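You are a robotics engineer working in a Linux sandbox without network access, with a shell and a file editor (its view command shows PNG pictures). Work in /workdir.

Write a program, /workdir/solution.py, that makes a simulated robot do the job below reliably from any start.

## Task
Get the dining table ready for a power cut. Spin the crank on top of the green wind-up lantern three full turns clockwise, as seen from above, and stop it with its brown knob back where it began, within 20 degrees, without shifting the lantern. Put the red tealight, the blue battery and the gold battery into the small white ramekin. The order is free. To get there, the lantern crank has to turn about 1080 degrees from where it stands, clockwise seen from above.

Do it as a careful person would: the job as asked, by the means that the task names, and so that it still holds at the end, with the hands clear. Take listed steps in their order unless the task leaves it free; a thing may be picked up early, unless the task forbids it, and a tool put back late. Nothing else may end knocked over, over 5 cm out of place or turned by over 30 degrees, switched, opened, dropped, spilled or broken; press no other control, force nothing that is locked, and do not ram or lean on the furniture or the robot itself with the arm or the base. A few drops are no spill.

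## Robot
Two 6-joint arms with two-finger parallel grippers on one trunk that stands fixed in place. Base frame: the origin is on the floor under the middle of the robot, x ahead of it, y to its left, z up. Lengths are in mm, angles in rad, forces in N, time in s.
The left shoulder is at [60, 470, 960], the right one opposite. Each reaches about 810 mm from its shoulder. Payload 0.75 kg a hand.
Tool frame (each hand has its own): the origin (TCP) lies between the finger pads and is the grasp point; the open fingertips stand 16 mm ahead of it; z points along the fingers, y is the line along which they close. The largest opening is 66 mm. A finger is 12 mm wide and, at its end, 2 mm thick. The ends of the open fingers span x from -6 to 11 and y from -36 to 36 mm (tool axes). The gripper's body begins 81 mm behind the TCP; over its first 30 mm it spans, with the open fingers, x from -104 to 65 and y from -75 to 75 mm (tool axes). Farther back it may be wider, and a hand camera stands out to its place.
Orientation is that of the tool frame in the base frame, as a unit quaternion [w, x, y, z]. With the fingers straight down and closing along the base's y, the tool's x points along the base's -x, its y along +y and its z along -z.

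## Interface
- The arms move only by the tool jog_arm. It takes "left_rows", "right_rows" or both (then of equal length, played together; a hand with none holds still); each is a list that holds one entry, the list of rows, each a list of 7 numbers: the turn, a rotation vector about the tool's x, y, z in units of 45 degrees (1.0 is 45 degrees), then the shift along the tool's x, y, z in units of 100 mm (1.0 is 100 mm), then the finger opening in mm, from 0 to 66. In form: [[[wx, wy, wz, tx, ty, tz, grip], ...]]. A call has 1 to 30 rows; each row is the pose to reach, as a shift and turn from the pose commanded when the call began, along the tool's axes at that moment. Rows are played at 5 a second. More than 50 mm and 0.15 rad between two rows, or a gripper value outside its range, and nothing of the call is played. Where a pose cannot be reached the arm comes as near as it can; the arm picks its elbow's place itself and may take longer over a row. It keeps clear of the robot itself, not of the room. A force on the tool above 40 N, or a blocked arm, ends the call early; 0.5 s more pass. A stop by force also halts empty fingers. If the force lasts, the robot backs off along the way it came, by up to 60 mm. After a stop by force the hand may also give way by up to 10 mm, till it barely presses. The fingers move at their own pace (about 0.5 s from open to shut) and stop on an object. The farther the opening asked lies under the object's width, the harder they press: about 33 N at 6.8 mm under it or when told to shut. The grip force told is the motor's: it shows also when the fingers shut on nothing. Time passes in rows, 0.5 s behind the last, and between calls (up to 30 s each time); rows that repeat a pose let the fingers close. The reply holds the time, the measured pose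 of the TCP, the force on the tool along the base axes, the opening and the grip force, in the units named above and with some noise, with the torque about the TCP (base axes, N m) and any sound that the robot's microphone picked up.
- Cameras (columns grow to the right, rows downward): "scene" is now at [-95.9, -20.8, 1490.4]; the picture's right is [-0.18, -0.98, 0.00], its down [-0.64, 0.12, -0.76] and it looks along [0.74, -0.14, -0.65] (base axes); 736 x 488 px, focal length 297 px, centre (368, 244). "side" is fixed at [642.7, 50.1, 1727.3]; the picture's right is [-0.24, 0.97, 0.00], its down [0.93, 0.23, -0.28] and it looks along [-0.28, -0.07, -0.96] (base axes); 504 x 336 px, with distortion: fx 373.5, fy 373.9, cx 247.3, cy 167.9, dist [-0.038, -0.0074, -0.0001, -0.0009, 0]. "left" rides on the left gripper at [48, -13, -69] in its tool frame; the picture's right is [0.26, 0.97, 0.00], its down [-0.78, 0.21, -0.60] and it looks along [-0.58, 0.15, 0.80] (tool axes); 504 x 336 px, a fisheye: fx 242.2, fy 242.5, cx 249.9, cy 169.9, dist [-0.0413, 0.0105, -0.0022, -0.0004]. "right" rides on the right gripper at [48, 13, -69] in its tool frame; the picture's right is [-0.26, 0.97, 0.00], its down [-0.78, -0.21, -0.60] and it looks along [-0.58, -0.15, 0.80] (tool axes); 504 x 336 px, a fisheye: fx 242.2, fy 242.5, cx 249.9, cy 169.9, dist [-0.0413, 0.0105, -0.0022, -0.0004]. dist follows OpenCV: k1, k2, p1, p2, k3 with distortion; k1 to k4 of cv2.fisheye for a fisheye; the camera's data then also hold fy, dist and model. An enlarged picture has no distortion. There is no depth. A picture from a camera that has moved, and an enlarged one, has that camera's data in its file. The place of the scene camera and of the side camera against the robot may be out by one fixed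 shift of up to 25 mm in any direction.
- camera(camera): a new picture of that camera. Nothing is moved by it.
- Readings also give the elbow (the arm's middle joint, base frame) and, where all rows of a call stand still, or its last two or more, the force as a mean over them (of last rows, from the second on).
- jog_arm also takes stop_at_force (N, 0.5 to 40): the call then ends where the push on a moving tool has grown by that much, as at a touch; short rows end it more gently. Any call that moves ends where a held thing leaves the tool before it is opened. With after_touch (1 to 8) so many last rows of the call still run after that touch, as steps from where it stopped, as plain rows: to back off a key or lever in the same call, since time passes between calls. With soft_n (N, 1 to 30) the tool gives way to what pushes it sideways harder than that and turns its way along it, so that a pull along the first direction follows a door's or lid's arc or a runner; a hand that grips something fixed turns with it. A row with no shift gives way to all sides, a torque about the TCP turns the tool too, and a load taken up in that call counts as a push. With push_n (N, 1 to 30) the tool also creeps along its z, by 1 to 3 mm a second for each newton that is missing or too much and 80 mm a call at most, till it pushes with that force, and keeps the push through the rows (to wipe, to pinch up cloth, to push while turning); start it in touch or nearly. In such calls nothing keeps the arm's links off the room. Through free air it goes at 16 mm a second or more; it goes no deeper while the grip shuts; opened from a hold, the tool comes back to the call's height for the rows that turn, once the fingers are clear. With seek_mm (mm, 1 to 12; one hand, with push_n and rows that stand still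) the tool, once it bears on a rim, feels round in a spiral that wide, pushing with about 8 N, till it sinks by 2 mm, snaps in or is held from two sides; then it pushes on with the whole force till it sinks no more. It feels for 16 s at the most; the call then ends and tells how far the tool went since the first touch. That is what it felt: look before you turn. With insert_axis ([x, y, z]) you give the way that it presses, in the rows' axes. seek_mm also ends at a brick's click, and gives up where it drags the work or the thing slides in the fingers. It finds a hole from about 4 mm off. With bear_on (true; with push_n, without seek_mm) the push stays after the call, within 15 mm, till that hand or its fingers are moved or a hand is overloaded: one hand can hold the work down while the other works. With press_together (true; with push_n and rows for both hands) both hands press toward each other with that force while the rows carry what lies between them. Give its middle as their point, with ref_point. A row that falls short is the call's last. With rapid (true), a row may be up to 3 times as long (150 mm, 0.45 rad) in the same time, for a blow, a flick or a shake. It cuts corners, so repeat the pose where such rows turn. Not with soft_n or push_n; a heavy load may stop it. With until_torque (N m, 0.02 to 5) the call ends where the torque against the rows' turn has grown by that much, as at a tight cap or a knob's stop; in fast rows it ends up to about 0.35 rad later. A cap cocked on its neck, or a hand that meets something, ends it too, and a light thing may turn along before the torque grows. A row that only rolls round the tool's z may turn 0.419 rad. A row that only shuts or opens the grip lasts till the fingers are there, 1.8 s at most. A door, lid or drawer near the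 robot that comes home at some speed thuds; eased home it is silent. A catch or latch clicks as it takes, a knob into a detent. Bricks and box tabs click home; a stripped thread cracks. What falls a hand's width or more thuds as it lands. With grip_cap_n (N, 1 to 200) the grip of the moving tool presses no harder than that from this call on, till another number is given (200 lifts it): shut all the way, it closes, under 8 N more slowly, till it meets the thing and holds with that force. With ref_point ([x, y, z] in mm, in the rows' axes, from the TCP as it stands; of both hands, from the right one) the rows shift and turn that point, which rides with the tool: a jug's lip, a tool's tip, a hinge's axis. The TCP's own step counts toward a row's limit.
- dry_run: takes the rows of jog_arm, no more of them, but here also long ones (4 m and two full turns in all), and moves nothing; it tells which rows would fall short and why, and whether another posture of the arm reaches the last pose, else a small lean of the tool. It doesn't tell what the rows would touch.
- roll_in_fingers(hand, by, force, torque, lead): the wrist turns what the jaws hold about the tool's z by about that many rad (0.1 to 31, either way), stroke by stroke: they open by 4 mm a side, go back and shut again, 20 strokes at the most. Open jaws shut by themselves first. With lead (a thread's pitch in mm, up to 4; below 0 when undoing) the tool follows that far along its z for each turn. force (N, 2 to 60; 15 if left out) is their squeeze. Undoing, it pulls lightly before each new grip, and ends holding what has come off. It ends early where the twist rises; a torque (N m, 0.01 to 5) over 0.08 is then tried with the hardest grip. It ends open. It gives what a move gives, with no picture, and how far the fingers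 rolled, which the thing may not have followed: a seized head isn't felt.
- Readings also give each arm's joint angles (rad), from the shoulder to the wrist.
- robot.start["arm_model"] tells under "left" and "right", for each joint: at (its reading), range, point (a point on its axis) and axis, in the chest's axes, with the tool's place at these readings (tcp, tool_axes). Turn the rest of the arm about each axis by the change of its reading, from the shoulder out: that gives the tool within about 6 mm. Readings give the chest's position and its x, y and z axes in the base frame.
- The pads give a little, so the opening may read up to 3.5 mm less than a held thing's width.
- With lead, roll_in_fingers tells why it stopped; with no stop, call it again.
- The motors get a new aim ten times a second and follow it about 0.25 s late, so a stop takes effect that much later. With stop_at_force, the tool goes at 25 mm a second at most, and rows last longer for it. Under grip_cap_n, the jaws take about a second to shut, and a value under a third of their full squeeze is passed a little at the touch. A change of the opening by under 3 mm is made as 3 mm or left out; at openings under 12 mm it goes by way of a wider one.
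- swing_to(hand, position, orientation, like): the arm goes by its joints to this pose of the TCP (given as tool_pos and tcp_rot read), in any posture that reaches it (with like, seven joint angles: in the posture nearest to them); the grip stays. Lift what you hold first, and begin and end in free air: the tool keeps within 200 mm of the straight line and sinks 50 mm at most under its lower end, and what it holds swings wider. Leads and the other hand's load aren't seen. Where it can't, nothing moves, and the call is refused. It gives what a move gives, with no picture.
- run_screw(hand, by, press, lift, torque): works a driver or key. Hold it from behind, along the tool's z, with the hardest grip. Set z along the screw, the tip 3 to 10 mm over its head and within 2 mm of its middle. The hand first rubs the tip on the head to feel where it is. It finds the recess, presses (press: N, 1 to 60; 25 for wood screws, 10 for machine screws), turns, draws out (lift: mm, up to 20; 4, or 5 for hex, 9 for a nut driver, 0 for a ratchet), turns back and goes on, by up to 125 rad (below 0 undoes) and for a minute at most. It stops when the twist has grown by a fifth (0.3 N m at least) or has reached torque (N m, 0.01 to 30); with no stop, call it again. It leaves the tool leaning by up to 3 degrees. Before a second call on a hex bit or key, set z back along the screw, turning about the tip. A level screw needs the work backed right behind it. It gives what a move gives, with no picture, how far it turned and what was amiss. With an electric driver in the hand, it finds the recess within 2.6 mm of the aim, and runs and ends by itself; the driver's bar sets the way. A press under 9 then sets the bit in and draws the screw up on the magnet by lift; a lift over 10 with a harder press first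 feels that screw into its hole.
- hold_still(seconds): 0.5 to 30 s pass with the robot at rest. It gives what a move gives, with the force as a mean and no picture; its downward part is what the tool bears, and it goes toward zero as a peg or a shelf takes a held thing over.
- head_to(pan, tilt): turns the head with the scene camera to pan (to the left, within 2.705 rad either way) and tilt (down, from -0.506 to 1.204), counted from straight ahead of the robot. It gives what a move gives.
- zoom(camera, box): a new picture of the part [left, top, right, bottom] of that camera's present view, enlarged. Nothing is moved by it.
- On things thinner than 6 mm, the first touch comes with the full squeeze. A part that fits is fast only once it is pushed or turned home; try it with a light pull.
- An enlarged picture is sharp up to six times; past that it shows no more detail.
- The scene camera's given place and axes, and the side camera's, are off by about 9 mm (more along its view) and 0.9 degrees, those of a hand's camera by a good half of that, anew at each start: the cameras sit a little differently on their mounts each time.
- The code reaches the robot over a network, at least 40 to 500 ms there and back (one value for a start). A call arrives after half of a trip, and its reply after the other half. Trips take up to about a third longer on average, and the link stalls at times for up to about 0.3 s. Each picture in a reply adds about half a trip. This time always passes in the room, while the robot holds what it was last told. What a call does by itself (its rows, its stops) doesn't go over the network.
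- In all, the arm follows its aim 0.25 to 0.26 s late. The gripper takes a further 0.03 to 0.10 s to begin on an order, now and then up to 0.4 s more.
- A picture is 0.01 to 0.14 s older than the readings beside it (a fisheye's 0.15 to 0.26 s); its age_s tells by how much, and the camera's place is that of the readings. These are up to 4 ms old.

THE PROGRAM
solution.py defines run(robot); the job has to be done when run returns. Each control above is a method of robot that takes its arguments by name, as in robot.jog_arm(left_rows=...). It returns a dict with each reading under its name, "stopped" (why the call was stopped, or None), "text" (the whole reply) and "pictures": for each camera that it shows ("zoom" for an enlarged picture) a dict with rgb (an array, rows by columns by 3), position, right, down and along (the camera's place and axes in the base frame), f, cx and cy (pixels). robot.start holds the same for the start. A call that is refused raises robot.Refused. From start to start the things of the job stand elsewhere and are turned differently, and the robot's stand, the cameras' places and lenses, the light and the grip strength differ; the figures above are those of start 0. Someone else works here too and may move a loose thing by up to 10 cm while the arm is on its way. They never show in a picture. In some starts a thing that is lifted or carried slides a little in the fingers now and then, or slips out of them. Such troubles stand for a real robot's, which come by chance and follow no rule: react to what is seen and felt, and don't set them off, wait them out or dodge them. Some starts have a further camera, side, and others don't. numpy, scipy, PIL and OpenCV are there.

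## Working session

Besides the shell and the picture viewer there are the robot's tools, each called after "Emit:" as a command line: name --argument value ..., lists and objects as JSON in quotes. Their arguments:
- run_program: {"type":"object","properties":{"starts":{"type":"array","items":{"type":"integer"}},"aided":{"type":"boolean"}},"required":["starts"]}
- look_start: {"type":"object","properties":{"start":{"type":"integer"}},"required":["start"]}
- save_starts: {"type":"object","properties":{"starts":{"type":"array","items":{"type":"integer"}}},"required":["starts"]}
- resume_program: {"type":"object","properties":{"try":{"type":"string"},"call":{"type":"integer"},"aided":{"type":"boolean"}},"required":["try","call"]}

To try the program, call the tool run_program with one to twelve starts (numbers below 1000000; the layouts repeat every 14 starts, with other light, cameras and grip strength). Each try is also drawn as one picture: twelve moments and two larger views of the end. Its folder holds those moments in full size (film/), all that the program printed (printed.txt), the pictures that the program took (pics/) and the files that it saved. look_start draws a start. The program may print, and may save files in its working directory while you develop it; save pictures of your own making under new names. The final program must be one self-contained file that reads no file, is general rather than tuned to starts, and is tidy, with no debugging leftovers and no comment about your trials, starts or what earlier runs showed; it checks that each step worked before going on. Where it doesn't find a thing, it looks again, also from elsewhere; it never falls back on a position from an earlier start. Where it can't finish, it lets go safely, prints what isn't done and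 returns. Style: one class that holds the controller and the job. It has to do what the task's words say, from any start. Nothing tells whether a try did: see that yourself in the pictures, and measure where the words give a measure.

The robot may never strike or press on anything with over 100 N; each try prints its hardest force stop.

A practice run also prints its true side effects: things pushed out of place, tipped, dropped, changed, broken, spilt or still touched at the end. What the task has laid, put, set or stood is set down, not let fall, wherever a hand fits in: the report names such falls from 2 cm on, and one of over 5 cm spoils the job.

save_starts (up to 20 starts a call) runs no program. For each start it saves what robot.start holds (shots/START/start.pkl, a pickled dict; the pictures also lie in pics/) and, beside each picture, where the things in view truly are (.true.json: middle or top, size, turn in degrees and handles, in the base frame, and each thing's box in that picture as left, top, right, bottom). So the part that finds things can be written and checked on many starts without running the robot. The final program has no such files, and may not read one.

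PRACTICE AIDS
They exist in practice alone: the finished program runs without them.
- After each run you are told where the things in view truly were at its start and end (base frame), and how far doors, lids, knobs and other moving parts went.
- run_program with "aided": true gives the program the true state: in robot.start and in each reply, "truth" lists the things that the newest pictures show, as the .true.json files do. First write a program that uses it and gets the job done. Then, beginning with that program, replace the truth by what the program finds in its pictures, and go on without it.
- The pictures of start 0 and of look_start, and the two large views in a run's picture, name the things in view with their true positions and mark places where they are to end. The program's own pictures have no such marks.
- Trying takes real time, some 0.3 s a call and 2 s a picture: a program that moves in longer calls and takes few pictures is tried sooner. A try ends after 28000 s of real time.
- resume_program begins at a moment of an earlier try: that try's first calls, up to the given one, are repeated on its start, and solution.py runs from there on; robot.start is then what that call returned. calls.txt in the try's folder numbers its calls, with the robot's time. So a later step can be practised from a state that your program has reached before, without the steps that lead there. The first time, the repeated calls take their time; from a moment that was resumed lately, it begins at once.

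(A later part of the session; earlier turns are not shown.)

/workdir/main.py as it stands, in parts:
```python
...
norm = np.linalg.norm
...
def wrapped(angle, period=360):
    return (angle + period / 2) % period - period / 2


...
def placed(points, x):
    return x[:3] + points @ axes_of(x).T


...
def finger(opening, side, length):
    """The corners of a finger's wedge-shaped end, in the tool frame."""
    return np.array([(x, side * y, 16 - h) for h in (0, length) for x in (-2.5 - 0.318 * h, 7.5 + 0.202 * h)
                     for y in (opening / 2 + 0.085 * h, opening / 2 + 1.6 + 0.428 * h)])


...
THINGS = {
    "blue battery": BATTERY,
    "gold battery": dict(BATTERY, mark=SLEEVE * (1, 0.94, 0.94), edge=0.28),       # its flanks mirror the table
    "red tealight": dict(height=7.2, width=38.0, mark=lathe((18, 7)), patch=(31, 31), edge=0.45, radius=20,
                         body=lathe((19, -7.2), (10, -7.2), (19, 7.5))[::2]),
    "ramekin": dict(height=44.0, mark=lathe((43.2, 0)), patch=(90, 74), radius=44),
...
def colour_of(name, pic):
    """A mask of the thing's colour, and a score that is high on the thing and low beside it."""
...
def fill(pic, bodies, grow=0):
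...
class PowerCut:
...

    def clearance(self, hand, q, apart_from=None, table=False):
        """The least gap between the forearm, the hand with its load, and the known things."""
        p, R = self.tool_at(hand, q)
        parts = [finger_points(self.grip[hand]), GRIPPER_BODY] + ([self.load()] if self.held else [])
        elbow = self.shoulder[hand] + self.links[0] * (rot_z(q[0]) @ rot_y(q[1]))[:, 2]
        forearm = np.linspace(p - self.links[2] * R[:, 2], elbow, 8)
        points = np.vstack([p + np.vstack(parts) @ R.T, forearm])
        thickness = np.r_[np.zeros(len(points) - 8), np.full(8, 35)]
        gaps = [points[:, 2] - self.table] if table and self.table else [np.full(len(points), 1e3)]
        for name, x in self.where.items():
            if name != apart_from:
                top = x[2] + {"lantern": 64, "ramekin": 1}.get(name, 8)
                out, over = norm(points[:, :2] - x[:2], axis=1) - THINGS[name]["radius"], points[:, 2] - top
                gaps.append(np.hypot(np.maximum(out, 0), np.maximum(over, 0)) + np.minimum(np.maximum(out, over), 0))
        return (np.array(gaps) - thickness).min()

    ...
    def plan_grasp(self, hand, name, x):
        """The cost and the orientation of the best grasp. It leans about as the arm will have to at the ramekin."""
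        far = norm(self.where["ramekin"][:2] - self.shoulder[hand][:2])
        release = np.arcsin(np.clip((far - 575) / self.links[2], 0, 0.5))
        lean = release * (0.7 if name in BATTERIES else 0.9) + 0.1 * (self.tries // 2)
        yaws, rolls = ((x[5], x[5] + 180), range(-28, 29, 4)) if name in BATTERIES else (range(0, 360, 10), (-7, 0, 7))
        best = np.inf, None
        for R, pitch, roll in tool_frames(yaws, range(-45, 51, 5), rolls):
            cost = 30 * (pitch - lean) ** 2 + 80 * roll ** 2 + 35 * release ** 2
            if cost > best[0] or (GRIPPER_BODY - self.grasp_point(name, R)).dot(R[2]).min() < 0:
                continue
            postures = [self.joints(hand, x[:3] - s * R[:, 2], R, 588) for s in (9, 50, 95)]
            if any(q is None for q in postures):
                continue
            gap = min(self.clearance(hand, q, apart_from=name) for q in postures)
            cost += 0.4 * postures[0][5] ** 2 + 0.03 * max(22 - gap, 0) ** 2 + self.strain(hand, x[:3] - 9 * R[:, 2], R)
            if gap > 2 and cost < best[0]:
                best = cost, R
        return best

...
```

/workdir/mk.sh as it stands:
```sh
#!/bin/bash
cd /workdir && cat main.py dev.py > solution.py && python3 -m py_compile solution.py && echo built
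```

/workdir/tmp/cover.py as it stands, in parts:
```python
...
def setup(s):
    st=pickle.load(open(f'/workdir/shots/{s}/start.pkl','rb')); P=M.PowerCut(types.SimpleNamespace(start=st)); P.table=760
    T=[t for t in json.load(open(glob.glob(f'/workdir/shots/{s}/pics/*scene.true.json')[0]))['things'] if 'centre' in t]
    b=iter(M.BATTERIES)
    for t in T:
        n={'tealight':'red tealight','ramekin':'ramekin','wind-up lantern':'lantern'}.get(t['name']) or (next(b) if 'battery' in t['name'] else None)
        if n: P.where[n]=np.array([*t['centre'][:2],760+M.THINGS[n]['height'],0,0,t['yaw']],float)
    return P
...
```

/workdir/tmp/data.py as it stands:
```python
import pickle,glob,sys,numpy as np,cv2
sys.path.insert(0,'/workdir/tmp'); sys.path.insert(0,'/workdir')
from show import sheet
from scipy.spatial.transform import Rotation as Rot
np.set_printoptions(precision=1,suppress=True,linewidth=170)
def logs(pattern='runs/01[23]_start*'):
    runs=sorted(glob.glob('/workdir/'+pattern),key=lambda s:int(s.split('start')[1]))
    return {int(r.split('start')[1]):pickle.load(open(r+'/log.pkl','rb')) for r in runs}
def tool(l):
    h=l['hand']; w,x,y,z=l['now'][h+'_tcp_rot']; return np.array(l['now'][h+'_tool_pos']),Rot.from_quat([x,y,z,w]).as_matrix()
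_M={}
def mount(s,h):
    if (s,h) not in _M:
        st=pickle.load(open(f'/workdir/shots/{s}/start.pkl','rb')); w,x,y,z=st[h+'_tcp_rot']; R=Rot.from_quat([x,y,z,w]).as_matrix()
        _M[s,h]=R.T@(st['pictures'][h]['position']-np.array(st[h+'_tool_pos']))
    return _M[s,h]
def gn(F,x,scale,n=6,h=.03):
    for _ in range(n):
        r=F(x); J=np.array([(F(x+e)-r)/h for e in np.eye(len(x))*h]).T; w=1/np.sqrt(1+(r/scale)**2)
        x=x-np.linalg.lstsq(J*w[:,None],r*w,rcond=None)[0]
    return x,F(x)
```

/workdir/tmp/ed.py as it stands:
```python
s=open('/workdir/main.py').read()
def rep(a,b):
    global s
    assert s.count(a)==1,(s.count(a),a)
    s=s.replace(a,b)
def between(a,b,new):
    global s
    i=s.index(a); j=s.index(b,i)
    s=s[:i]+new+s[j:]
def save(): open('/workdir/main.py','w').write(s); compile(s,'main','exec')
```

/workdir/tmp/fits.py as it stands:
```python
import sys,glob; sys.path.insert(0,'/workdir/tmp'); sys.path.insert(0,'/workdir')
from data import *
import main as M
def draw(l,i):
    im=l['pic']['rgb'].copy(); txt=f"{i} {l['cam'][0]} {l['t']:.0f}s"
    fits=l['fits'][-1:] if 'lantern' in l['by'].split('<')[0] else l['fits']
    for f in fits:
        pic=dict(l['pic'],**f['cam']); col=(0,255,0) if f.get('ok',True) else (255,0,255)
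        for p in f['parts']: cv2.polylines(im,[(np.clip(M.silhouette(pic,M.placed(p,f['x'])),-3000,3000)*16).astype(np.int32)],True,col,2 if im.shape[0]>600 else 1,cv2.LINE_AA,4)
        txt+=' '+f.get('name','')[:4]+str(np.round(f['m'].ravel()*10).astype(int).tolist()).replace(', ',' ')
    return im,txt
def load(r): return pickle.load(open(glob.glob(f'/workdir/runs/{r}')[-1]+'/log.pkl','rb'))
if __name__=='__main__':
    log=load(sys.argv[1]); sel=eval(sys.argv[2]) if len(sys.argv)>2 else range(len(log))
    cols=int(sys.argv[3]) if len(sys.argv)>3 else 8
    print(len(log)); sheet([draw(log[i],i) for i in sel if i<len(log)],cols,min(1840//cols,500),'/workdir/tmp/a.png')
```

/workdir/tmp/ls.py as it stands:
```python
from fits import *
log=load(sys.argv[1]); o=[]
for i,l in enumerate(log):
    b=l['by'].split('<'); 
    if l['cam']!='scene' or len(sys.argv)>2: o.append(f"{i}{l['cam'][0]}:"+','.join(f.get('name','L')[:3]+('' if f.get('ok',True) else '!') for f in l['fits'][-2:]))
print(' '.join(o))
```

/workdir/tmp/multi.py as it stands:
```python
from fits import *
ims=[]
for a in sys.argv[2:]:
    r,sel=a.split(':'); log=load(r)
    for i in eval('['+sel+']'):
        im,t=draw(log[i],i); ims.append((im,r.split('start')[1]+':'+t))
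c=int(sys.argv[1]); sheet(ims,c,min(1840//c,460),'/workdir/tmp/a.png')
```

View /workdir/tmp/a.png

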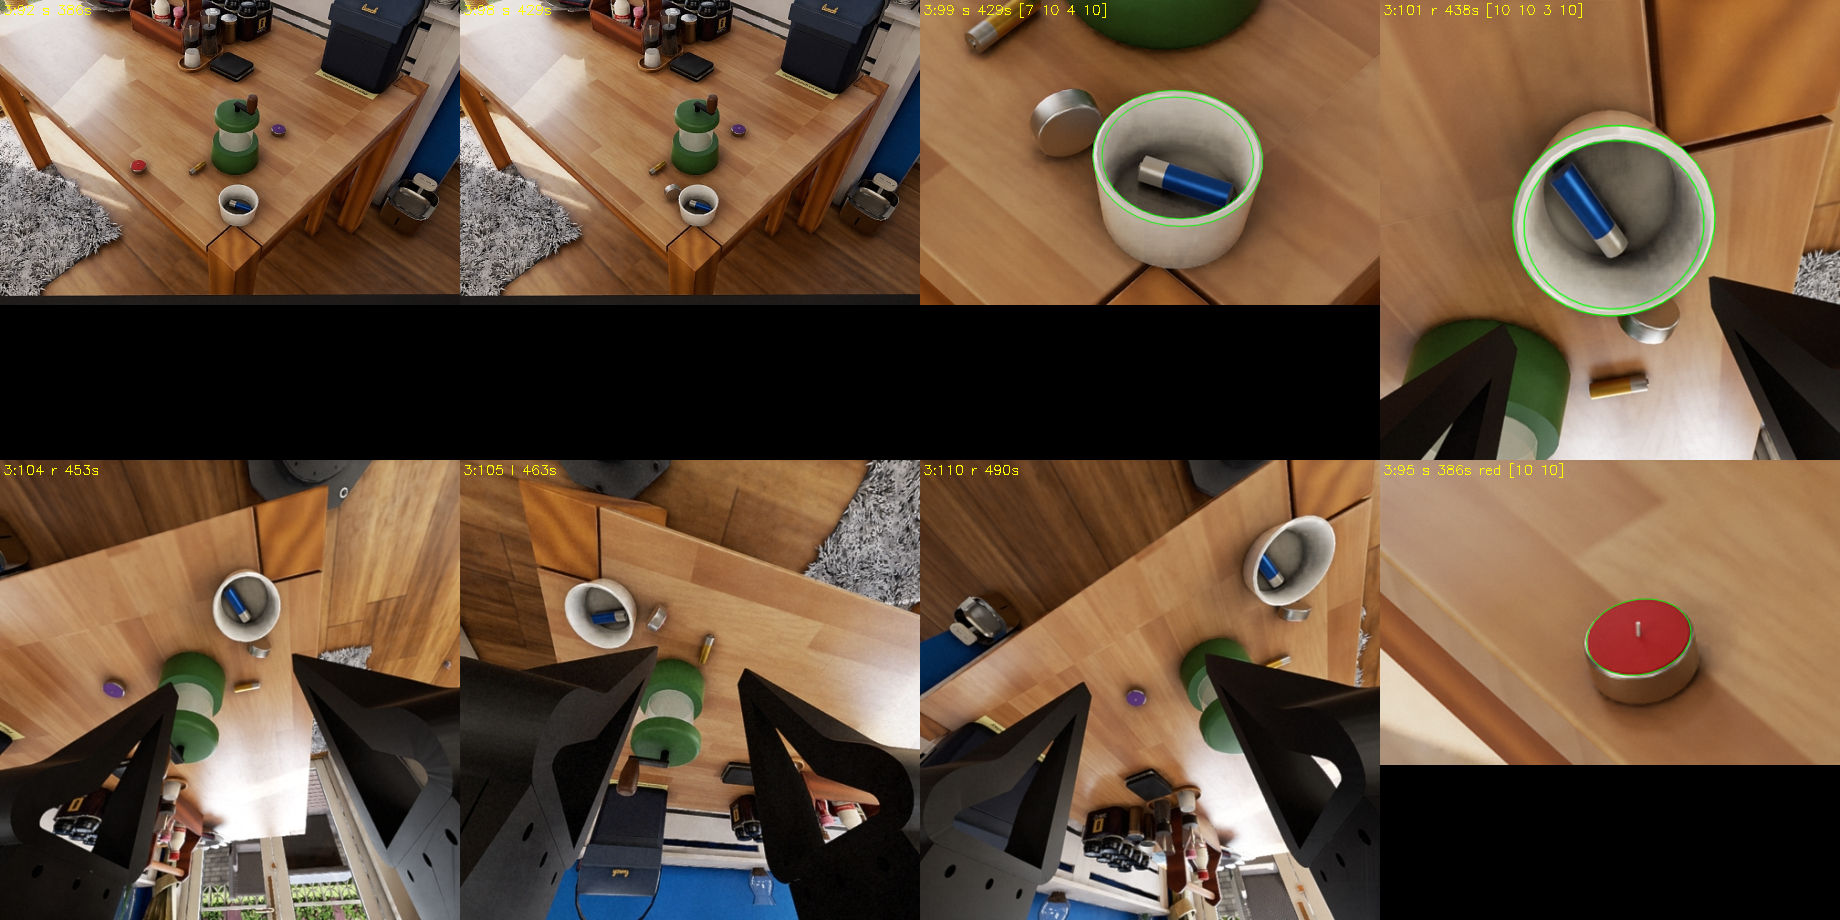

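```bash
cd /workdir/tmp && cat > adj.py <<'EOF'
from cover import *
def job(s):
    P=setup(s); rng=np.random.default_rng(s); W=dict(P.where); out=[]; c0=W['ramekin']
    for name in ('blue battery','red tealight'):
      for k in range(int(sys.argv[1])//(1 if 'bat' in name else 3)):
        while True:
            a=rng.uniform(-2,2); d=rng.uniform(45,90); x=np.r_[c0[:2]+d*np.array([np.cos(a),np.sin(a)]),767.2,0,0,rng.uniform(0,360)]
            g=np.linalg.norm(M.placed(M.THINGS[name]['body'],x)[:,:2]-c0[:2],axis=1).min()-39
            if g>0 and np.linalg.norm(x[:2]-W['lantern'][:2])>95: break
        P.where={'lantern':W['lantern'],'ramekin':c0,name:x}; P.held=None; P.contents={}; P.grip={h:M.THINGS[name]['width']+15 for h in M.HANDS}
        res=[]
        for P.tries in eval(sys.argv[2]):
            res.append(min(P.plan_grasp(h,name,x)[0] for h in M.HANDS))
            if res[-1]<np.inf: break
        out.append((s,name[:3],d,g,abs(M.wrapped(np.degrees(a)-x[5],180)),res[-1],len(res)))
    return out
if __name__=='__main__':
    with Pool(2) as p: O=sum(p.map(job,range(14)),[])
    print(len(O),sum(o[5]==np.inf for o in O))
    for o in O:
        if o[5]==np.inf or o[6]>1: print(o[0],o[1],'d %.0f gap %.0f angle %.0f cost %.0f n %d'%o[2:])
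EOF
time python3 adj.py 6 "[0]"
```

```text
112 28
0 blu d 64 gap 8 angle 56 cost inf n 1
1 blu d 59 gap 1 angle 50 cost inf n 1
3 blu d 52 gap 6 angle 89 cost inf n 1
3 blu d 63 gap 16 angle 85 cost inf n 1
3 blu d 58 gap 0 angle 51 cost inf n 1
3 blu d 49 gap 3 angle 87 cost inf n 1
4 blu d 53 gap 2 angle 65 cost inf n 1
4 red d 67 gap 9 angle 1 cost inf n 1
5 blu d 63 gap 16 angle 81 cost inf n 1
6 blu d 60 gap 5 angle 56 cost inf n 1
6 blu d 53 gap 7 angle 86 cost inf n 1
6 red d 59 gap 2 angle 49 cost inf n 1
7 blu d 59 gap 10 angle 72 cost inf n 1
8 blu d 62 gap 5 angle 53 cost inf n 1
8 blu d 56 gap 9 angle 83 cost inf n 1
8 blu d 74 gap 18 angle 56 cost inf n 1
8 blu d 53 gap 5 angle 73 cost inf n 1
9 blu d 67 gap 5 angle 38 cost inf n 1
10 blu d 59 gap 13 angle 88 cost inf n 1
10 red d 60 gap 2 angle 82 cost inf n 1
10 red d 60 gap 2 angle 40 cost inf n 1
11 blu d 52 gap 5 angle 82 cost inf n 1
11 blu d 51 gap 4 angle 80 cost inf n 1
12 blu d 50 gap 3 angle 76 cost inf n 1
12 blu d 57 gap 3 angle 60 cost inf n 1
12 blu d 53 gap 2 angle 63 cost inf n 1
13 blu d 68 gap 15 angle 63 cost inf n 1
13 red d 70 gap 12 angle 6 cost inf n 1
real	1m0.442s
user	1m49.393s
sys	0m0.133s
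```

```bash
cd /workdir/tmp && cat > edit10.py <<'EOF'
from ed import *
rep('''    def clearance(self, hand, q, apart_from=None, table=False):
        """The least gap between the forearm, the hand with its load, and the known things."""
''','''    def clearance(self, hand, q, apart_from=None, table=False, give=0):
        """The least gap between the forearm, the hand with its load, and the known things.
        All but the lantern may be brushed aside by give."""
''')
rep('''                out, over = norm(points[:, :2] - x[:2], axis=1) - THINGS[name]["radius"], points[:, 2] - top
''','''                radius = THINGS[name]["radius"] - give * (name != "lantern")
                out, over = norm(points[:, :2] - x[:2], axis=1) - radius, points[:, 2] - top
''')
rep("gap = min(self.clearance(hand, q, apart_from=name) for q in postures)","gap = min(self.clearance(hand, q, apart_from=name, give=2 * self.tries) for q in postures)")
save()
EOF
python3 edit10.py; time python3 adj.py 6 "[0,2,4,7]"
```

```text
112 5
0 blu d 64 gap 8 angle 56 cost 30 n 2
1 blu d 59 gap 1 angle 50 cost 16 n 2
3 blu d 52 gap 6 angle 89 cost inf n 4
3 blu d 63 gap 16 angle 85 cost 20 n 2
3 blu d 58 gap 0 angle 51 cost 34 n 2
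3 blu d 49 gap 3 angle 87 cost inf n 4
4 blu d 53 gap 2 angle 65 cost 13 n 4
4 red d 67 gap 9 angle 1 cost 42 n 3
5 blu d 63 gap 16 angle 81 cost 21 n 2
6 blu d 60 gap 5 angle 56 cost inf n 4
6 blu d 53 gap 7 angle 86 cost 17 n 4
6 red d 59 gap 2 angle 49 cost 17 n 2
7 blu d 59 gap 10 angle 72 cost 24 n 4
8 blu d 62 gap 5 angle 53 cost 50 n 4
8 blu d 56 gap 9 angle 83 cost inf n 4
8 blu d 74 gap 18 angle 56 cost 55 n 2
8 blu d 53 gap 5 angle 73 cost 19 n 4
9 blu d 67 gap 5 angle 38 cost 69 n 4
10 blu d 59 gap 13 angle 88 cost 29 n 3
10 red d 60 gap 2 angle 82 cost 17 n 2
10 red d 60 gap 2 angle 40 cost 11 n 2
11 blu d 52 gap 5 angle 82 cost 23 n 4
11 blu d 51 gap 4 angle 80 cost 24 n 4
12 blu d 50 gap 3 angle 76 cost inf n 4
12 blu d 57 gap 3 angle 60 cost 20 n 3
12 blu d 53 gap 2 angle 63 cost 14 n 4
13 blu d 68 gap 15 angle 63 cost 44 n 2
13 red d 70 gap 12 angle 6 cost 26 n 2
real	1m28.111s
user	2m45.671s
sys	0m0.167s
```

```bash
cd /workdir && sed -i 's/give=2 \* self.tries/give=min(3 * self.tries, 15)/' main.py && grep -n "give=" main.py && ./mk.sh
```

```text
458:    def clearance(self, hand, q, apart_from=None, table=False, give=0):
831:            gap = min(self.clearance(hand, q, apart_from=name, give=min(3 * self.tries, 15)) for q in postures)
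built
```

Emit:
run_program --starts '[3,100,101,102,103,104,105,106]' --aided true

```text
start 3: the program ran to its end; ended at 421 s after 216 calls; force stops 0; side effects: none; picture: runs/031_start3/film.png
truly, at the start (base frame, mm): lantern crank middle [551.0, -71.0, 944.0], turned to 0.0 degrees (shut 0.0, open 360.0); tealight middle [533.0, 188.0, 767.0], turned -39.0 degrees; ramekin top [403.0, -49.0, 764.0], turned -135.0 degrees; rechargeable battery middle [482.0, -207.0, 767.0], turned 14.0 degrees; rechargeable battery middle [433.0, 61.0, 767.0], turned 142.0 degrees; ramekin middle [403.0, -49.0, 783.0], turned -135.0 degrees; wind-up lantern middle [573.0, -49.0, 835.0], turned -135.0 degrees
truly, at the end (base frame, mm): lantern crank middle [553.0, -74.0, 944.0], turned to 1073.2 degrees (shut 0.0, open 360.0); tealight middle [402.0, -43.0, 785.0], turned -58.0 degrees; ramekin top [403.0, -49.0, 764.0], turned -136.0 degrees; rechargeable battery middle [393.0, -50.0, 771.0], turned 96.0 degrees; rechargeable battery middle [414.0, -51.0, 771.0], turned 99.0 degrees
truly, parts that move: lantern crank turns from 0 (shut) to 360 (open) degrees: 0 at the start, 0 to 1073.2 on the way, 1073.2 at the end; wallet flap turns from 0 (shut) to 175 (open) degrees: -0 at the start, -0 to -0 on the way, -0 at the end; salt mill top turns from 0 (shut) to 360 (open) degrees: 0 at the start, 0 to 0 on the way, 0 at the end
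table [762,764,761]
gold l n2 [-10,0] td-3 F[-7,7,8] w12 rel [8,0,5] [-10,14] in [9,0,0,100]
blue r n2 [0,0] td-0 F[-13,-8,10] w12 rel [-10,-1,11] [-5,7] in [10,-1,0,463] [-12,0,0,459]
Trouble: the red tealight isn't where it was
red  l n2 [-10,0] td-2 F[-15,11,5] w36 rel [-3,3,16] [-14,0] in [10,-1,0,463] [-12,0,0,459] [-2,7,21,77]
0 103 284 466 643 825 1004 (1076)
Done.

start 100: the program ran to its end; ended at 442 s after 240 calls; force stops 0; side effects: none; picture: runs/031_start100/film.png
truly, at the start (base frame, mm): lantern crank middle [586.0, -36.0, 944.0], turned to 0.0 degrees (shut 0.0, open 360.0); tealight middle [650.0, 275.0, 767.0], turned 149.0 degrees; ramekin top [438.0, -14.0, 764.0], turned -135.0 degrees; rechargeable battery middle [617.0, -240.0, 767.0], turned 154.0 degrees; rechargeable battery middle [545.0, 81.0, 767.0], turned -158.0 degrees; ramekin middle [438.0, -14.0, 783.0], turned -135.0 degrees; wind-up lantern middle [608.0, -14.0, 835.0], turned -135.0 degrees
truly, at the end (base frame, mm): lantern crank middle [585.0, -35.0, 944.0], turned to 1082.5 degrees (shut 0.0, open 360.0); tealight middle [434.0, -19.0, 785.0], turned 130.0 degrees; ramekin top [438.0, -14.0, 764.0], turned -135.0 degrees; rechargeable battery middle [442.0, -10.0, 771.0], turned 141.0 degrees; rechargeable battery middle [425.0, -26.0, 771.0], turned 134.0 degrees
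truly, parts that move: lantern crank turns from 0 (shut) to 360 (open) degrees: 0 at the start, 0 to 1082.5 on the way, 1082.5 at the end; lunch bag flap turns from 0 (shut) to 140 (open) degrees: -0 at the start, -0 to -0 on the way, -0 at the end; wallet flap turns from 0 (shut) to 175 (open) degrees: -0 at the start, -0 to -0 on the way, -0 at the end; lunch bag strap turns from 0 (shut) to 90 (open) degrees: -8 at the start, -8 to -8 on the way, -8 at the end; salt mill top turns from 0 (shut) to 360 (open) degrees: 0 at the start, 0 to 0 on the way, 0 at the end
table [758,759,757]
gold l n2 [-24,-16] td5 F[4,-5,4] w13 rel [-6,-9,7] [-14,-14] in [-11,-7,0,141]
blue r n2 [-5,4] td2 F[14,5,11] Trouble: the right arm stopped: stopped in row 4 (right hand): the held thing left the tool; the commanded pose is now the measured one
w0 rel [184,-219,40] [-5,5] blue r n2 [-5,4] td1 F[6,2,9] w13 rel [4,4,3] [0,7] in [-13,-11,0,493] [2,5,0,500]
Trouble: the red tealight isn't where it was
red  l n2 [-25,0] td2 F[23,-11,8] w36 rel [-2,-3,23] [-15,-7] in [-13,-11,0,493] [2,5,0,500] [-5,-1,23,63]
0 101 287 462 649 821 1005 1073 (1084)
Done.

start 101: the program ran to its end; ended at 452 s after 245 calls; force stops 0; side effects: none; picture: runs/031_start101/film.png
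truly, at the start (base frame, mm): lantern crank middle [551.0, -71.0, 944.0], turned to 0.0 degrees (shut 0.0, open 360.0); tealight middle [533.0, 188.0, 767.0], turned -39.0 degrees; ramekin top [403.0, -49.0, 764.0], turned -135.0 degrees; rechargeable battery middle [482.0, -207.0, 767.0], turned 14.0 degrees; rechargeable battery middle [433.0, 61.0, 767.0], turned 142.0 degrees; ramekin middle [403.0, -49.0, 783.0], turned -135.0 degrees; wind-up lantern middle [573.0, -49.0, 835.0], turned -135.0 degrees
truly, at the end (base frame, mm): lantern crank middle [550.0, -71.0, 944.0], turned to 1082.5 degrees (shut 0.0, open 360.0); tealight middle [402.0, -47.0, 785.0], turned -68.0 degrees; ramekin top [403.0, -49.0, 764.0], turned -135.0 degrees; rechargeable battery middle [395.0, -50.0, 771.0], turned 94.0 degrees; rechargeable battery middle [414.0, -50.0, 771.0], turned 99.0 degrees
truly, parts that move: lantern crank turns from 0 (shut) to 360 (open) degrees: 0 at the start, 0 to 1082.5 on the way, 1082.5 at the end; salt mill top turns from 0 (shut) to 360 (open) degrees: 0 at the start, 0 to 0 on the way, 0 at the end; lunch bag flap turns from 0 (shut) to 140 (open) degrees: -0 at the start, -0 to -0 on the way, -0 at the end; wallet flap turns from 0 (shut) to 175 (open) degrees: -0 at the start, -0 to -0 on the way, -0 at the end
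Trouble: the right fingers don't show clearly
table [763,766,761]
gold l n2 [-10,0] td-2 F[10,-10,9] w13 rel [10,0,6] [-10,14] in [10,0,0,101]
blue r n2 [0,0] td-1 F[-14,-9,8] w13 rel [-8,1,10] [-5,7] in [12,1,0,464] [-8,-1,0,459]
red  l n2 [-10,0] td-3 F[3,0,10] w36 rel [0,0,23] [-15,0] in [12,1,0,464] [-8,-1,0,459] [-5,5,22,45]
-0 103 288 462 649 821 1008 1069 (1085)
Done.

start 102: the program ran to its end; ended at 322 s after 197 calls; force stops 0; side effects: none; picture: runs/031_start102/film.png
truly, at the start (base frame, mm): lantern crank middle [622.0, -1.0, 944.0], turned to 0.0 degrees (shut 0.0, open 360.0); tealight middle [552.0, 134.0, 767.0], turned 58.0 degrees; ramekin top [474.0, 21.0, 764.0], turned -135.0 degrees; rechargeable battery middle [538.0, -98.0, 767.0], turned -96.0 degrees; rechargeable battery middle [595.0, 263.0, 767.0], turned 80.0 degrees; ramekin middle [474.0, 21.0, 783.0], turned -135.0 degrees; wind-up lantern middle [643.0, 21.0, 835.0], turned -135.0 degrees
truly, at the end (base frame, mm): lantern crank middle [621.0, -1.0, 944.0], turned to 1079.5 degrees (shut 0.0, open 360.0); tealight middle [470.0, 21.0, 785.0], turned 38.0 degrees; ramekin top [472.0, 22.0, 764.0], turned -134.0 degrees; rechargeable battery middle [480.0, 21.0, 771.0], turned -91.0 degrees; rechargeable battery middle [464.0, 19.0, 771.0], turned 90.0 degrees
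truly, parts that move: lantern crank turns from 0 (shut) to 360 (open) degrees: 0 at the start, 0 to 1079.5 on the way, 1079.5 at the end; wallet flap turns from 0 (shut) to 175 (open) degrees: -0 at the start, -0 to -0 on the way, -0 at the end; salt mill top turns from 0 (shut) to 360 (open) degrees: 0 at the start, 0 to 0 on the way, 0 at the end
table [762,761,762]
blue r n2 [-20,0] td0 F[16,10,11] w13 rel [11,-1,11] [-19,-14] in [5,-3,0,270]
gold l n2 [-5,4] td-2 F[-15,5,8] w13 rel [-10,0,15] [-14,0] in [7,-2,0,629] [-9,-2,0,451]
red  l n2 [-15,0] td-2 F[8,-8,11] w36 rel [-2,0,21] [-15,0] in [7,-2,0,629] [-9,-2,0,451] [-4,2,22,44]
0 178 367 536 727 900 (1080)
Done.

start 103: the program ran to its end; ended at 330 s after 195 calls; force stops 0; side effects: none; picture: runs/031_start103/film.png
truly, at the start (base frame, mm): lantern crank middle [551.0, -1.0, 944.0], turned to 0.0 degrees (shut 0.0, open 360.0); tealight middle [489.0, 113.0, 767.0], turned 176.0 degrees; ramekin top [403.0, 21.0, 764.0], turned -135.0 degrees; rechargeable battery middle [540.0, -199.0, 767.0], turned -82.0 degrees; rechargeable battery middle [502.0, 195.0, 767.0], turned -94.0 degrees; ramekin middle [403.0, 21.0, 783.0], turned -135.0 degrees; wind-up lantern middle [573.0, 21.0, 835.0], turned -135.0 degrees
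truly, at the end (base frame, mm): lantern crank middle [551.0, -2.0, 944.0], turned to 1075.0 degrees (shut 0.0, open 360.0); tealight middle [397.0, 23.0, 785.0], turned 167.0 degrees; ramekin top [399.0, 21.0, 764.0], turned -134.0 degrees; rechargeable battery middle [408.0, 25.0, 771.0], turned -64.0 degrees; rechargeable battery middle [390.0, 17.0, 771.0], turned -58.0 degrees
truly, parts that move: lantern crank turns from 0 (shut) to 360 (open) degrees: 0 at the start, 0 to 1075 on the way, 1075 at the end; salt mill top turns from 0 (shut) to 360 (open) degrees: 0 at the start, 0 to 0 on the way, 0 at the end; wallet flap turns from 0 (shut) to 175 (open) degrees: -0 at the start, -0 to -0 on the way, -0 at the end
table [763,761,764]
blue r n2 [-5,0] td-1 F[4,3,11] w13 rel [7,3,2] [-5,-14] in [7,2,0,294]
gold l n2 [0,0] td1 F[-8,5,9] w13 rel [-9,-5,9] [-10,-7] in [9,3,0,656] [-9,-4,0,303]
red  l n2 [-15,-7] td1 F[1,-3,10] w37 rel [-2,1,15] [-14,1] in [9,3,0,656] [-9,-4,0,303] [-3,3,19,-144]
-0 184 368 547 727 906 (1078)
Done.

start 104: the program ran to its end; ended at 580 s after 384 calls; force stops 0; side effects: none; picture: runs/031_start104/film.png
truly, at the start (base frame, mm): lantern crank middle [551.0, -71.0, 944.0], turned to 0.0 degrees (shut 0.0, open 360.0); tealight middle [597.0, 109.0, 767.0], turned 118.0 degrees; ramekin top [403.0, -49.0, 764.0], turned -135.0 degrees; rechargeable battery middle [552.0, -160.0, 767.0], turned 153.0 degrees; rechargeable battery middle [535.0, 190.0, 767.0], turned -132.0 degrees; ramekin middle [403.0, -49.0, 783.0], turned -135.0 degrees; wind-up lantern middle [573.0, -49.0, 835.0], turned -135.0 degrees
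truly, at the end (base frame, mm): lantern crank middle [551.0, -72.0, 944.0], turned to 1078.8 degrees (shut 0.0, open 360.0); tealight middle [402.0, -46.0, 785.0], turned 81.0 degrees; ramekin top [403.0, -49.0, 764.0], turned -135.0 degrees; rechargeable battery middle [399.0, -36.0, 771.0], turned 21.0 degrees; rechargeable battery middle [405.0, -60.0, 771.0], turned -163.0 degrees
truly, parts that move: lantern crank turns from 0 (shut) to 360 (open) degrees: 0 at the start, 0 to 1078.8 on the way, 1078.8 at the end; salt mill top turns from 0 (shut) to 360 (open) degrees: 0 at the start, 0 to 0 on the way, 0 at the end; wallet flap turns from 0 (shut) to 175 (open) degrees: -0 at the start, -0 to -0 on the way, -0 at the end
Trouble: the left fingers don't show clearly
Trouble: the left fingers don't show clearly
Trouble: the left fingers don't show clearly
Trouble: the left fingers don't show clearly
Trouble: the left fingers don't show clearly
Trouble: the left fingers don't show clearly
table [759,759,759]
Trouble: the gold battery isn't where it was
gold l n2 [-10,-8] td2 F[2,0,5] w13 rel [2,-10,4] [-5,-14] in [3,-10,0,199]
blue r n2 [14,20] td-2 F[-6,-4,10] w12 rel [-3,9,6] [5,-14] in [1,-12,0,558] [-4,12,0,381]
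red  l n2 [-25,0] td1 F[24,-18,-8] w36 rel [0,0,21] [-20,0] in [1,-12,0,558] [-4,12,0,381] [-4,6,22,25]
0 103 282 460 647 820 1006 1073 (1081)
Done.

start 105: the program ran to its end; ended at 318 s after 198 calls; force stops 0; side effects: none; picture: runs/031_start105/film.png
truly, at the start (base frame, mm): lantern crank middle [551.0, -1.0, 944.0], turned to 0.0 degrees (shut 0.0, open 360.0); tealight middle [581.0, 153.0, 767.0], turned -126.0 degrees; ramekin top [403.0, 21.0, 764.0], turned -135.0 degrees; rechargeable battery middle [465.0, -129.0, 767.0], turned 102.0 degrees; rechargeable battery middle [444.0, 83.0, 767.0], turned -29.0 degrees; ramekin middle [403.0, 21.0, 783.0], turned -135.0 degrees; wind-up lantern middle [573.0, 21.0, 835.0], turned -135.0 degrees
truly, at the end (base frame, mm): lantern crank middle [552.0, -2.0, 944.0], turned to 1075.0 degrees (shut 0.0, open 360.0); tealight middle [399.0, 27.0, 785.0], turned -147.0 degrees; ramekin top [402.0, 22.0, 764.0], turned -135.0 degrees; rechargeable battery middle [414.0, 31.0, 771.0], turned 124.0 degrees; rechargeable battery middle [393.0, 23.0, 771.0], turned -65.0 degrees
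truly, parts that move: lantern crank turns from 0 (shut) to 360 (open) degrees: 0 at the start, 0 to 1075 on the way, 1075 at the end; salt mill top turns from 0 (shut) to 360 (open) degrees: 0 at the start, 0 to 0 on the way, 0 at the end; wallet flap turns from 0 (shut) to 175 (open) degrees: -0 at the start, -0 to -0 on the way, -0 at the end
table [762,762,762]
blue r n2 [-5,0] td-0 F[-2,-3,12] w13 rel [5,8,5] [-10,-14] in [7,9,0,483]
gold l n2 [-15,-12] td-2 F[-5,4,9] w13 rel [-10,-1,6] [-5,-7] in [11,10,0,847] [-9,1,0,298]
red  l n2 [-15,-7] td-2 F[4,-4,7] w37 rel [-2,4,18] [-5,0] in [11,10,0,847] [-9,1,0,298] [-6,7,20,68]
-0 183 369 542 726 903 (1075)
Done.

start 106: the program ran to its end; ended at 404 s after 204 calls; force stops 0; side effects: none; picture: runs/031_start106/film.png
truly, at the start (base frame, mm): lantern crank middle [551.0, -71.0, 944.0], turned to 0.0 degrees (shut 0.0, open 360.0); tealight middle [525.0, 94.0, 767.0], turned -131.0 degrees; ramekin top [403.0, -49.0, 764.0], turned -135.0 degrees; rechargeable battery middle [622.0, -249.0, 767.0], turned -149.0 degrees; rechargeable battery middle [459.0, 104.0, 767.0], turned -152.0 degrees; ramekin middle [403.0, -49.0, 783.0], turned -135.0 degrees; wind-up lantern middle [573.0, -49.0, 835.0], turned -135.0 degrees
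truly, at the end (base frame, mm): lantern crank middle [551.0, -72.0, 944.0], turned to 1079.5 degrees (shut 0.0, open 360.0); tealight middle [402.0, -53.0, 785.0], turned -157.0 degrees; ramekin top [403.0, -49.0, 764.0], turned -135.0 degrees; rechargeable battery middle [396.0, -35.0, 771.0], turned -150.0 degrees; rechargeable battery middle [410.0, -58.0, 771.0], turned -159.0 degrees
truly, parts that move: lantern crank turns from 0 (shut) to 360 (open) degrees: 0 at the start, 0 to 1079.5 on the way, 1079.5 at the end; salt mill top turns from 0 (shut) to 360 (open) degrees: 0 at the start, 0 to 0 on the way, 0 at the end; lunch bag flap turns from 0 (shut) to 140 (open) degrees: -0 at the start, -0 to -0 on the way, -0 at the end; wallet flap turns from 0 (shut) to 175 (open) degrees: -0 at the start, -0 to -0 on the way, -0 at the end; lunch bag strap turns from 0 (shut) to 90 (open) degrees: -8 at the start, -8 to -8 on the way, -8 at the end
table [759,757,760]
gold l n2 [-5,0] td-1 F[-1,3,10] w13 rel [6,-8,4] [-5,-14] in [6,-8,0,201]
blue r n2 [-10,0] td-1 F[9,4,11] w13 rel [-4,9,8] [-10,7] in [6,-10,0,556] [-5,13,0,205]
red  l n2 [-10,0] td-2 F[3,-1,10] w36 rel [1,-1,23] [-15,0] in [6,-10,0,556] [-8,13,0,570] [-4,-1,23,61]
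0 103 289 457 647 820 1005 1073 (1082)
Done.
```

```bash
cd /workdir/tmp && python3 ls.py 031_start104 | cut -c1-400; python3 ls.py 031_start101 | cut -c1-300; cat t15.py; python3 multi.py 4 031_start104:6,7,8,17,62 031_start101:10,11,12
```

```text
6l: 7l: 8l:L,L 15l: 16l: 17l:L,L 24l: 25l: 26l:L,L 33l: 34l: 35l:L,L 42l: 43l: 44l:L,L 51l: 52l: 53l:L,L 60l: 61l: 62l:L,L 63l:L 64r: 65r: 66r:L,L 67r:L 78l:gol 79l:gol! 85l:gol 86l:gol 87l:L 88l:gol! 89l:L 90l:gol 95r:blu 96r:blu 97r:L 98r:blu 99r:L 100r:gol 101r:blu 105l:red 106l:red 107l:L 108l:red 109l:L 110l:gol! 111l:blu!,blu! 112l:red 114r:L,L 115r:L,L 116r:L,L 117r:L,L 118r:L,L 119r:L,L 12
6l: 7l: 8l:L,L 9l:L 10r: 11r: 12r:L,L 19l: 20l: 21l:L,L 22l:L 23r: 24r: 25r:L,L 26r:L 37l:gol 38l:gol 39l:L 40l:gol! 41l:L 42l:gol 47r:blu 48r:blu 49r:L 50r:blu 51r:L 52r:gol 53r:blu 57l:red 58l:red 59l:L 60l:red 61l:L 62l:gol!,gol! 63l:blu! 64l:red 66r:L,L 67r:L,L 68r:L,L 69r:L,L 70r:L,L 71r:L,L 72
from fits import *
for r in sorted(glob.glob('/workdir/runs/02[789]_start*')):
    log=pickle.load(open(r+'/log.pkl','rb'))
    for i,l in enumerate(log):
        if l['by'].startswith('look_at_fingers<calib') and l['fits']:
            pic=dict(l['pic'],**l['fits'][0]['cam']); pic['hidden']=np.zeros(pic['rgb'].shape[:2],bool)
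            rr=M.log_colours(pic)[0]; dark=np.float32(np.percentile(rr,70))-rr; F=[M.finger(l['width'],s,45) for s in(1,-1)]; o=[]
            for score in (np.clip(dark,0.15,0.7),-np.log(np.exp(rr)+50)):
                for dz in (-6,0,6):
                    x,m=M.fit(pic,[(f,score) for f in F],M.align(pic,dark>.55,F,np.array([0,0,dz,0,0,0.]),14),(8,8,8,.01,.01,.01),(40,20,10,5,3),np.zeros(6)); o.append((m[:,0].min(),x[2]))
            print(r[-7:],i,' '.join('%.2f/%.1f'%v for v in o))
```

View /workdir/tmp/a.png

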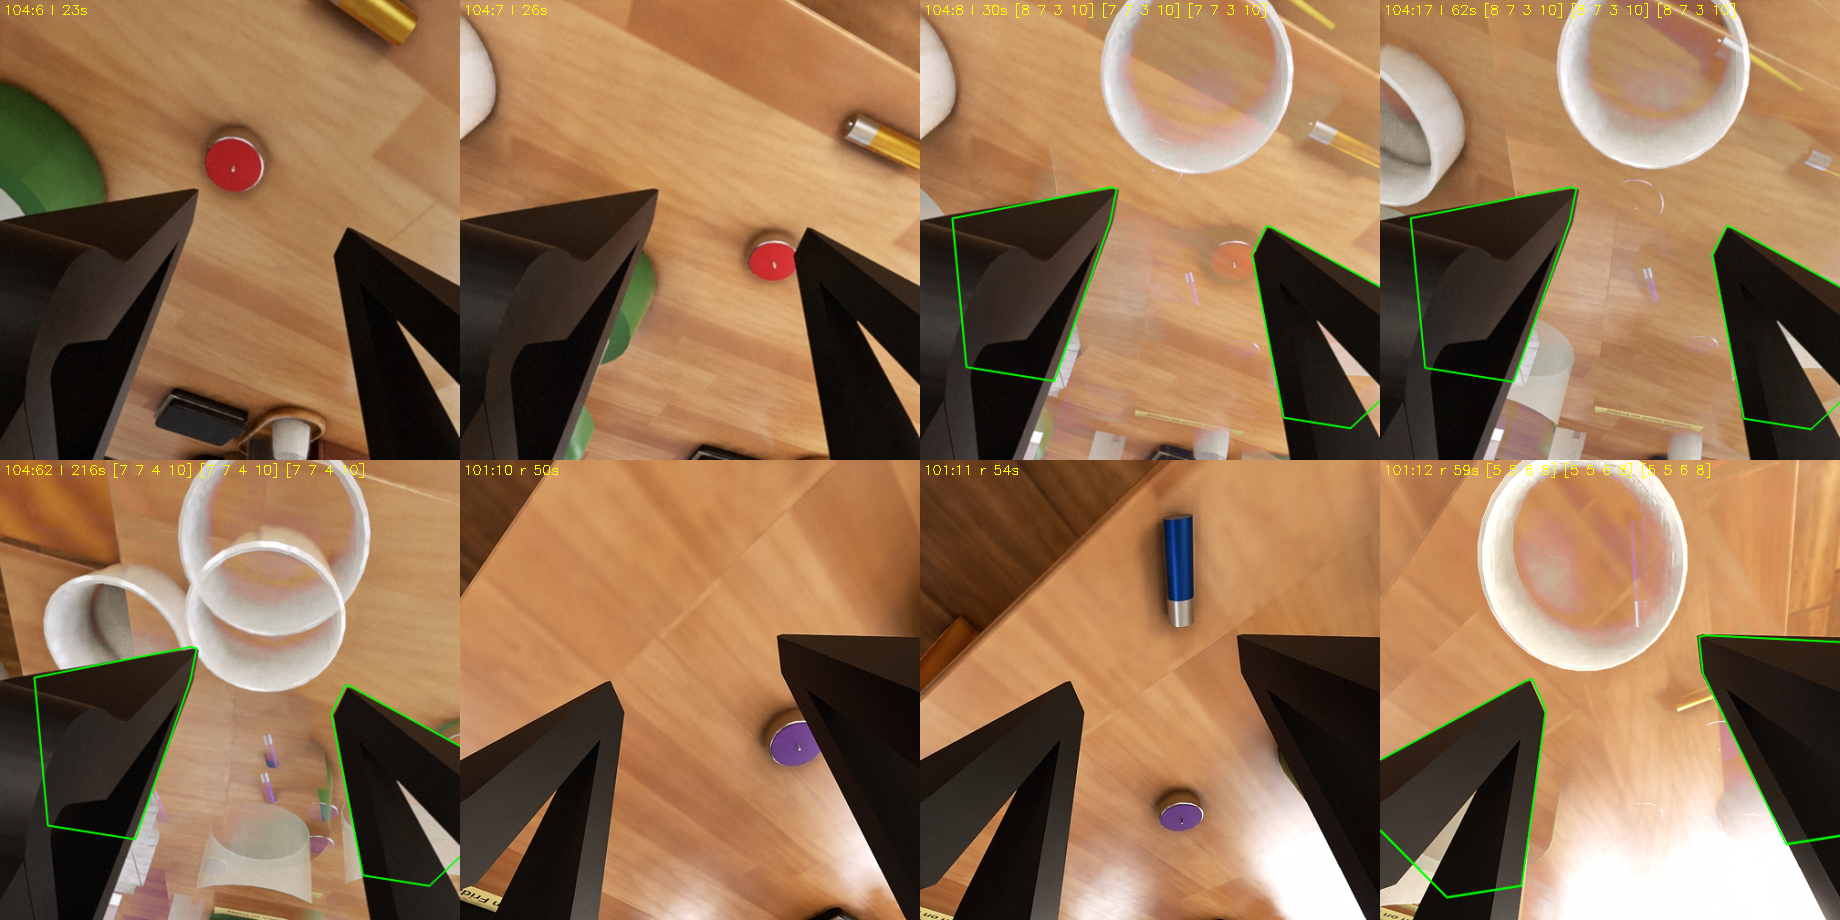

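```bash
cd /workdir/tmp && cat > t20.py <<'EOF'
from fits import *
A=[]
for r in sorted(glob.glob('/workdir/runs/029_start*')+glob.glob('/workdir/runs/03*_start*')):
    log=pickle.load(open(r+'/log.pkl','rb'))
    for i,l in enumerate(log):
        if l['by'].startswith('look_at_fingers<calib') and len(l['fits'])==3:
            pic=dict(l['pic'],**l['fits'][0]['cam']); mask,_=M.colour_of('fingers',pic)
            def agree(x):
                tips,whole=([M.finger(l['width'],s,n)+x[:3] for s in(1,-1)] for n in (22,62))
                a=M.fill(pic,tips,25); m=M.fill(pic,whole); return (mask==m)[a].mean()
            f=max(l['fits'],key=lambda f:f['m'][:,0].min()); g=max(l['fits'],key=lambda f:agree(f['x']))
            A.append((f['m'][:,0].min(),agree(f['x']),agree(g['x']),np.linalg.norm(f['x'][:3]-g['x'][:3]),*[agree(f['x']+np.r_[d,0,0,0]) for d in np.diag([1.5,1.5,4])]))
np.set_printoptions(precision=3)
print(len(A)); print(np.percentile(A,[0,10,50,90,100],axis=0))
EOF
python3 t20.py
```

```text
40
[[0.325 0.976 0.976 0.    0.926 0.916 0.924]
 [0.365 0.979 0.98  0.    0.935 0.929 0.928]
 [0.695 0.985 0.986 0.009 0.94  0.934 0.935]
 [0.763 0.989 0.989 0.08  0.947 0.943 0.939]
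 [0.857 0.99  0.991 0.268 0.949 0.948 0.948]]
```

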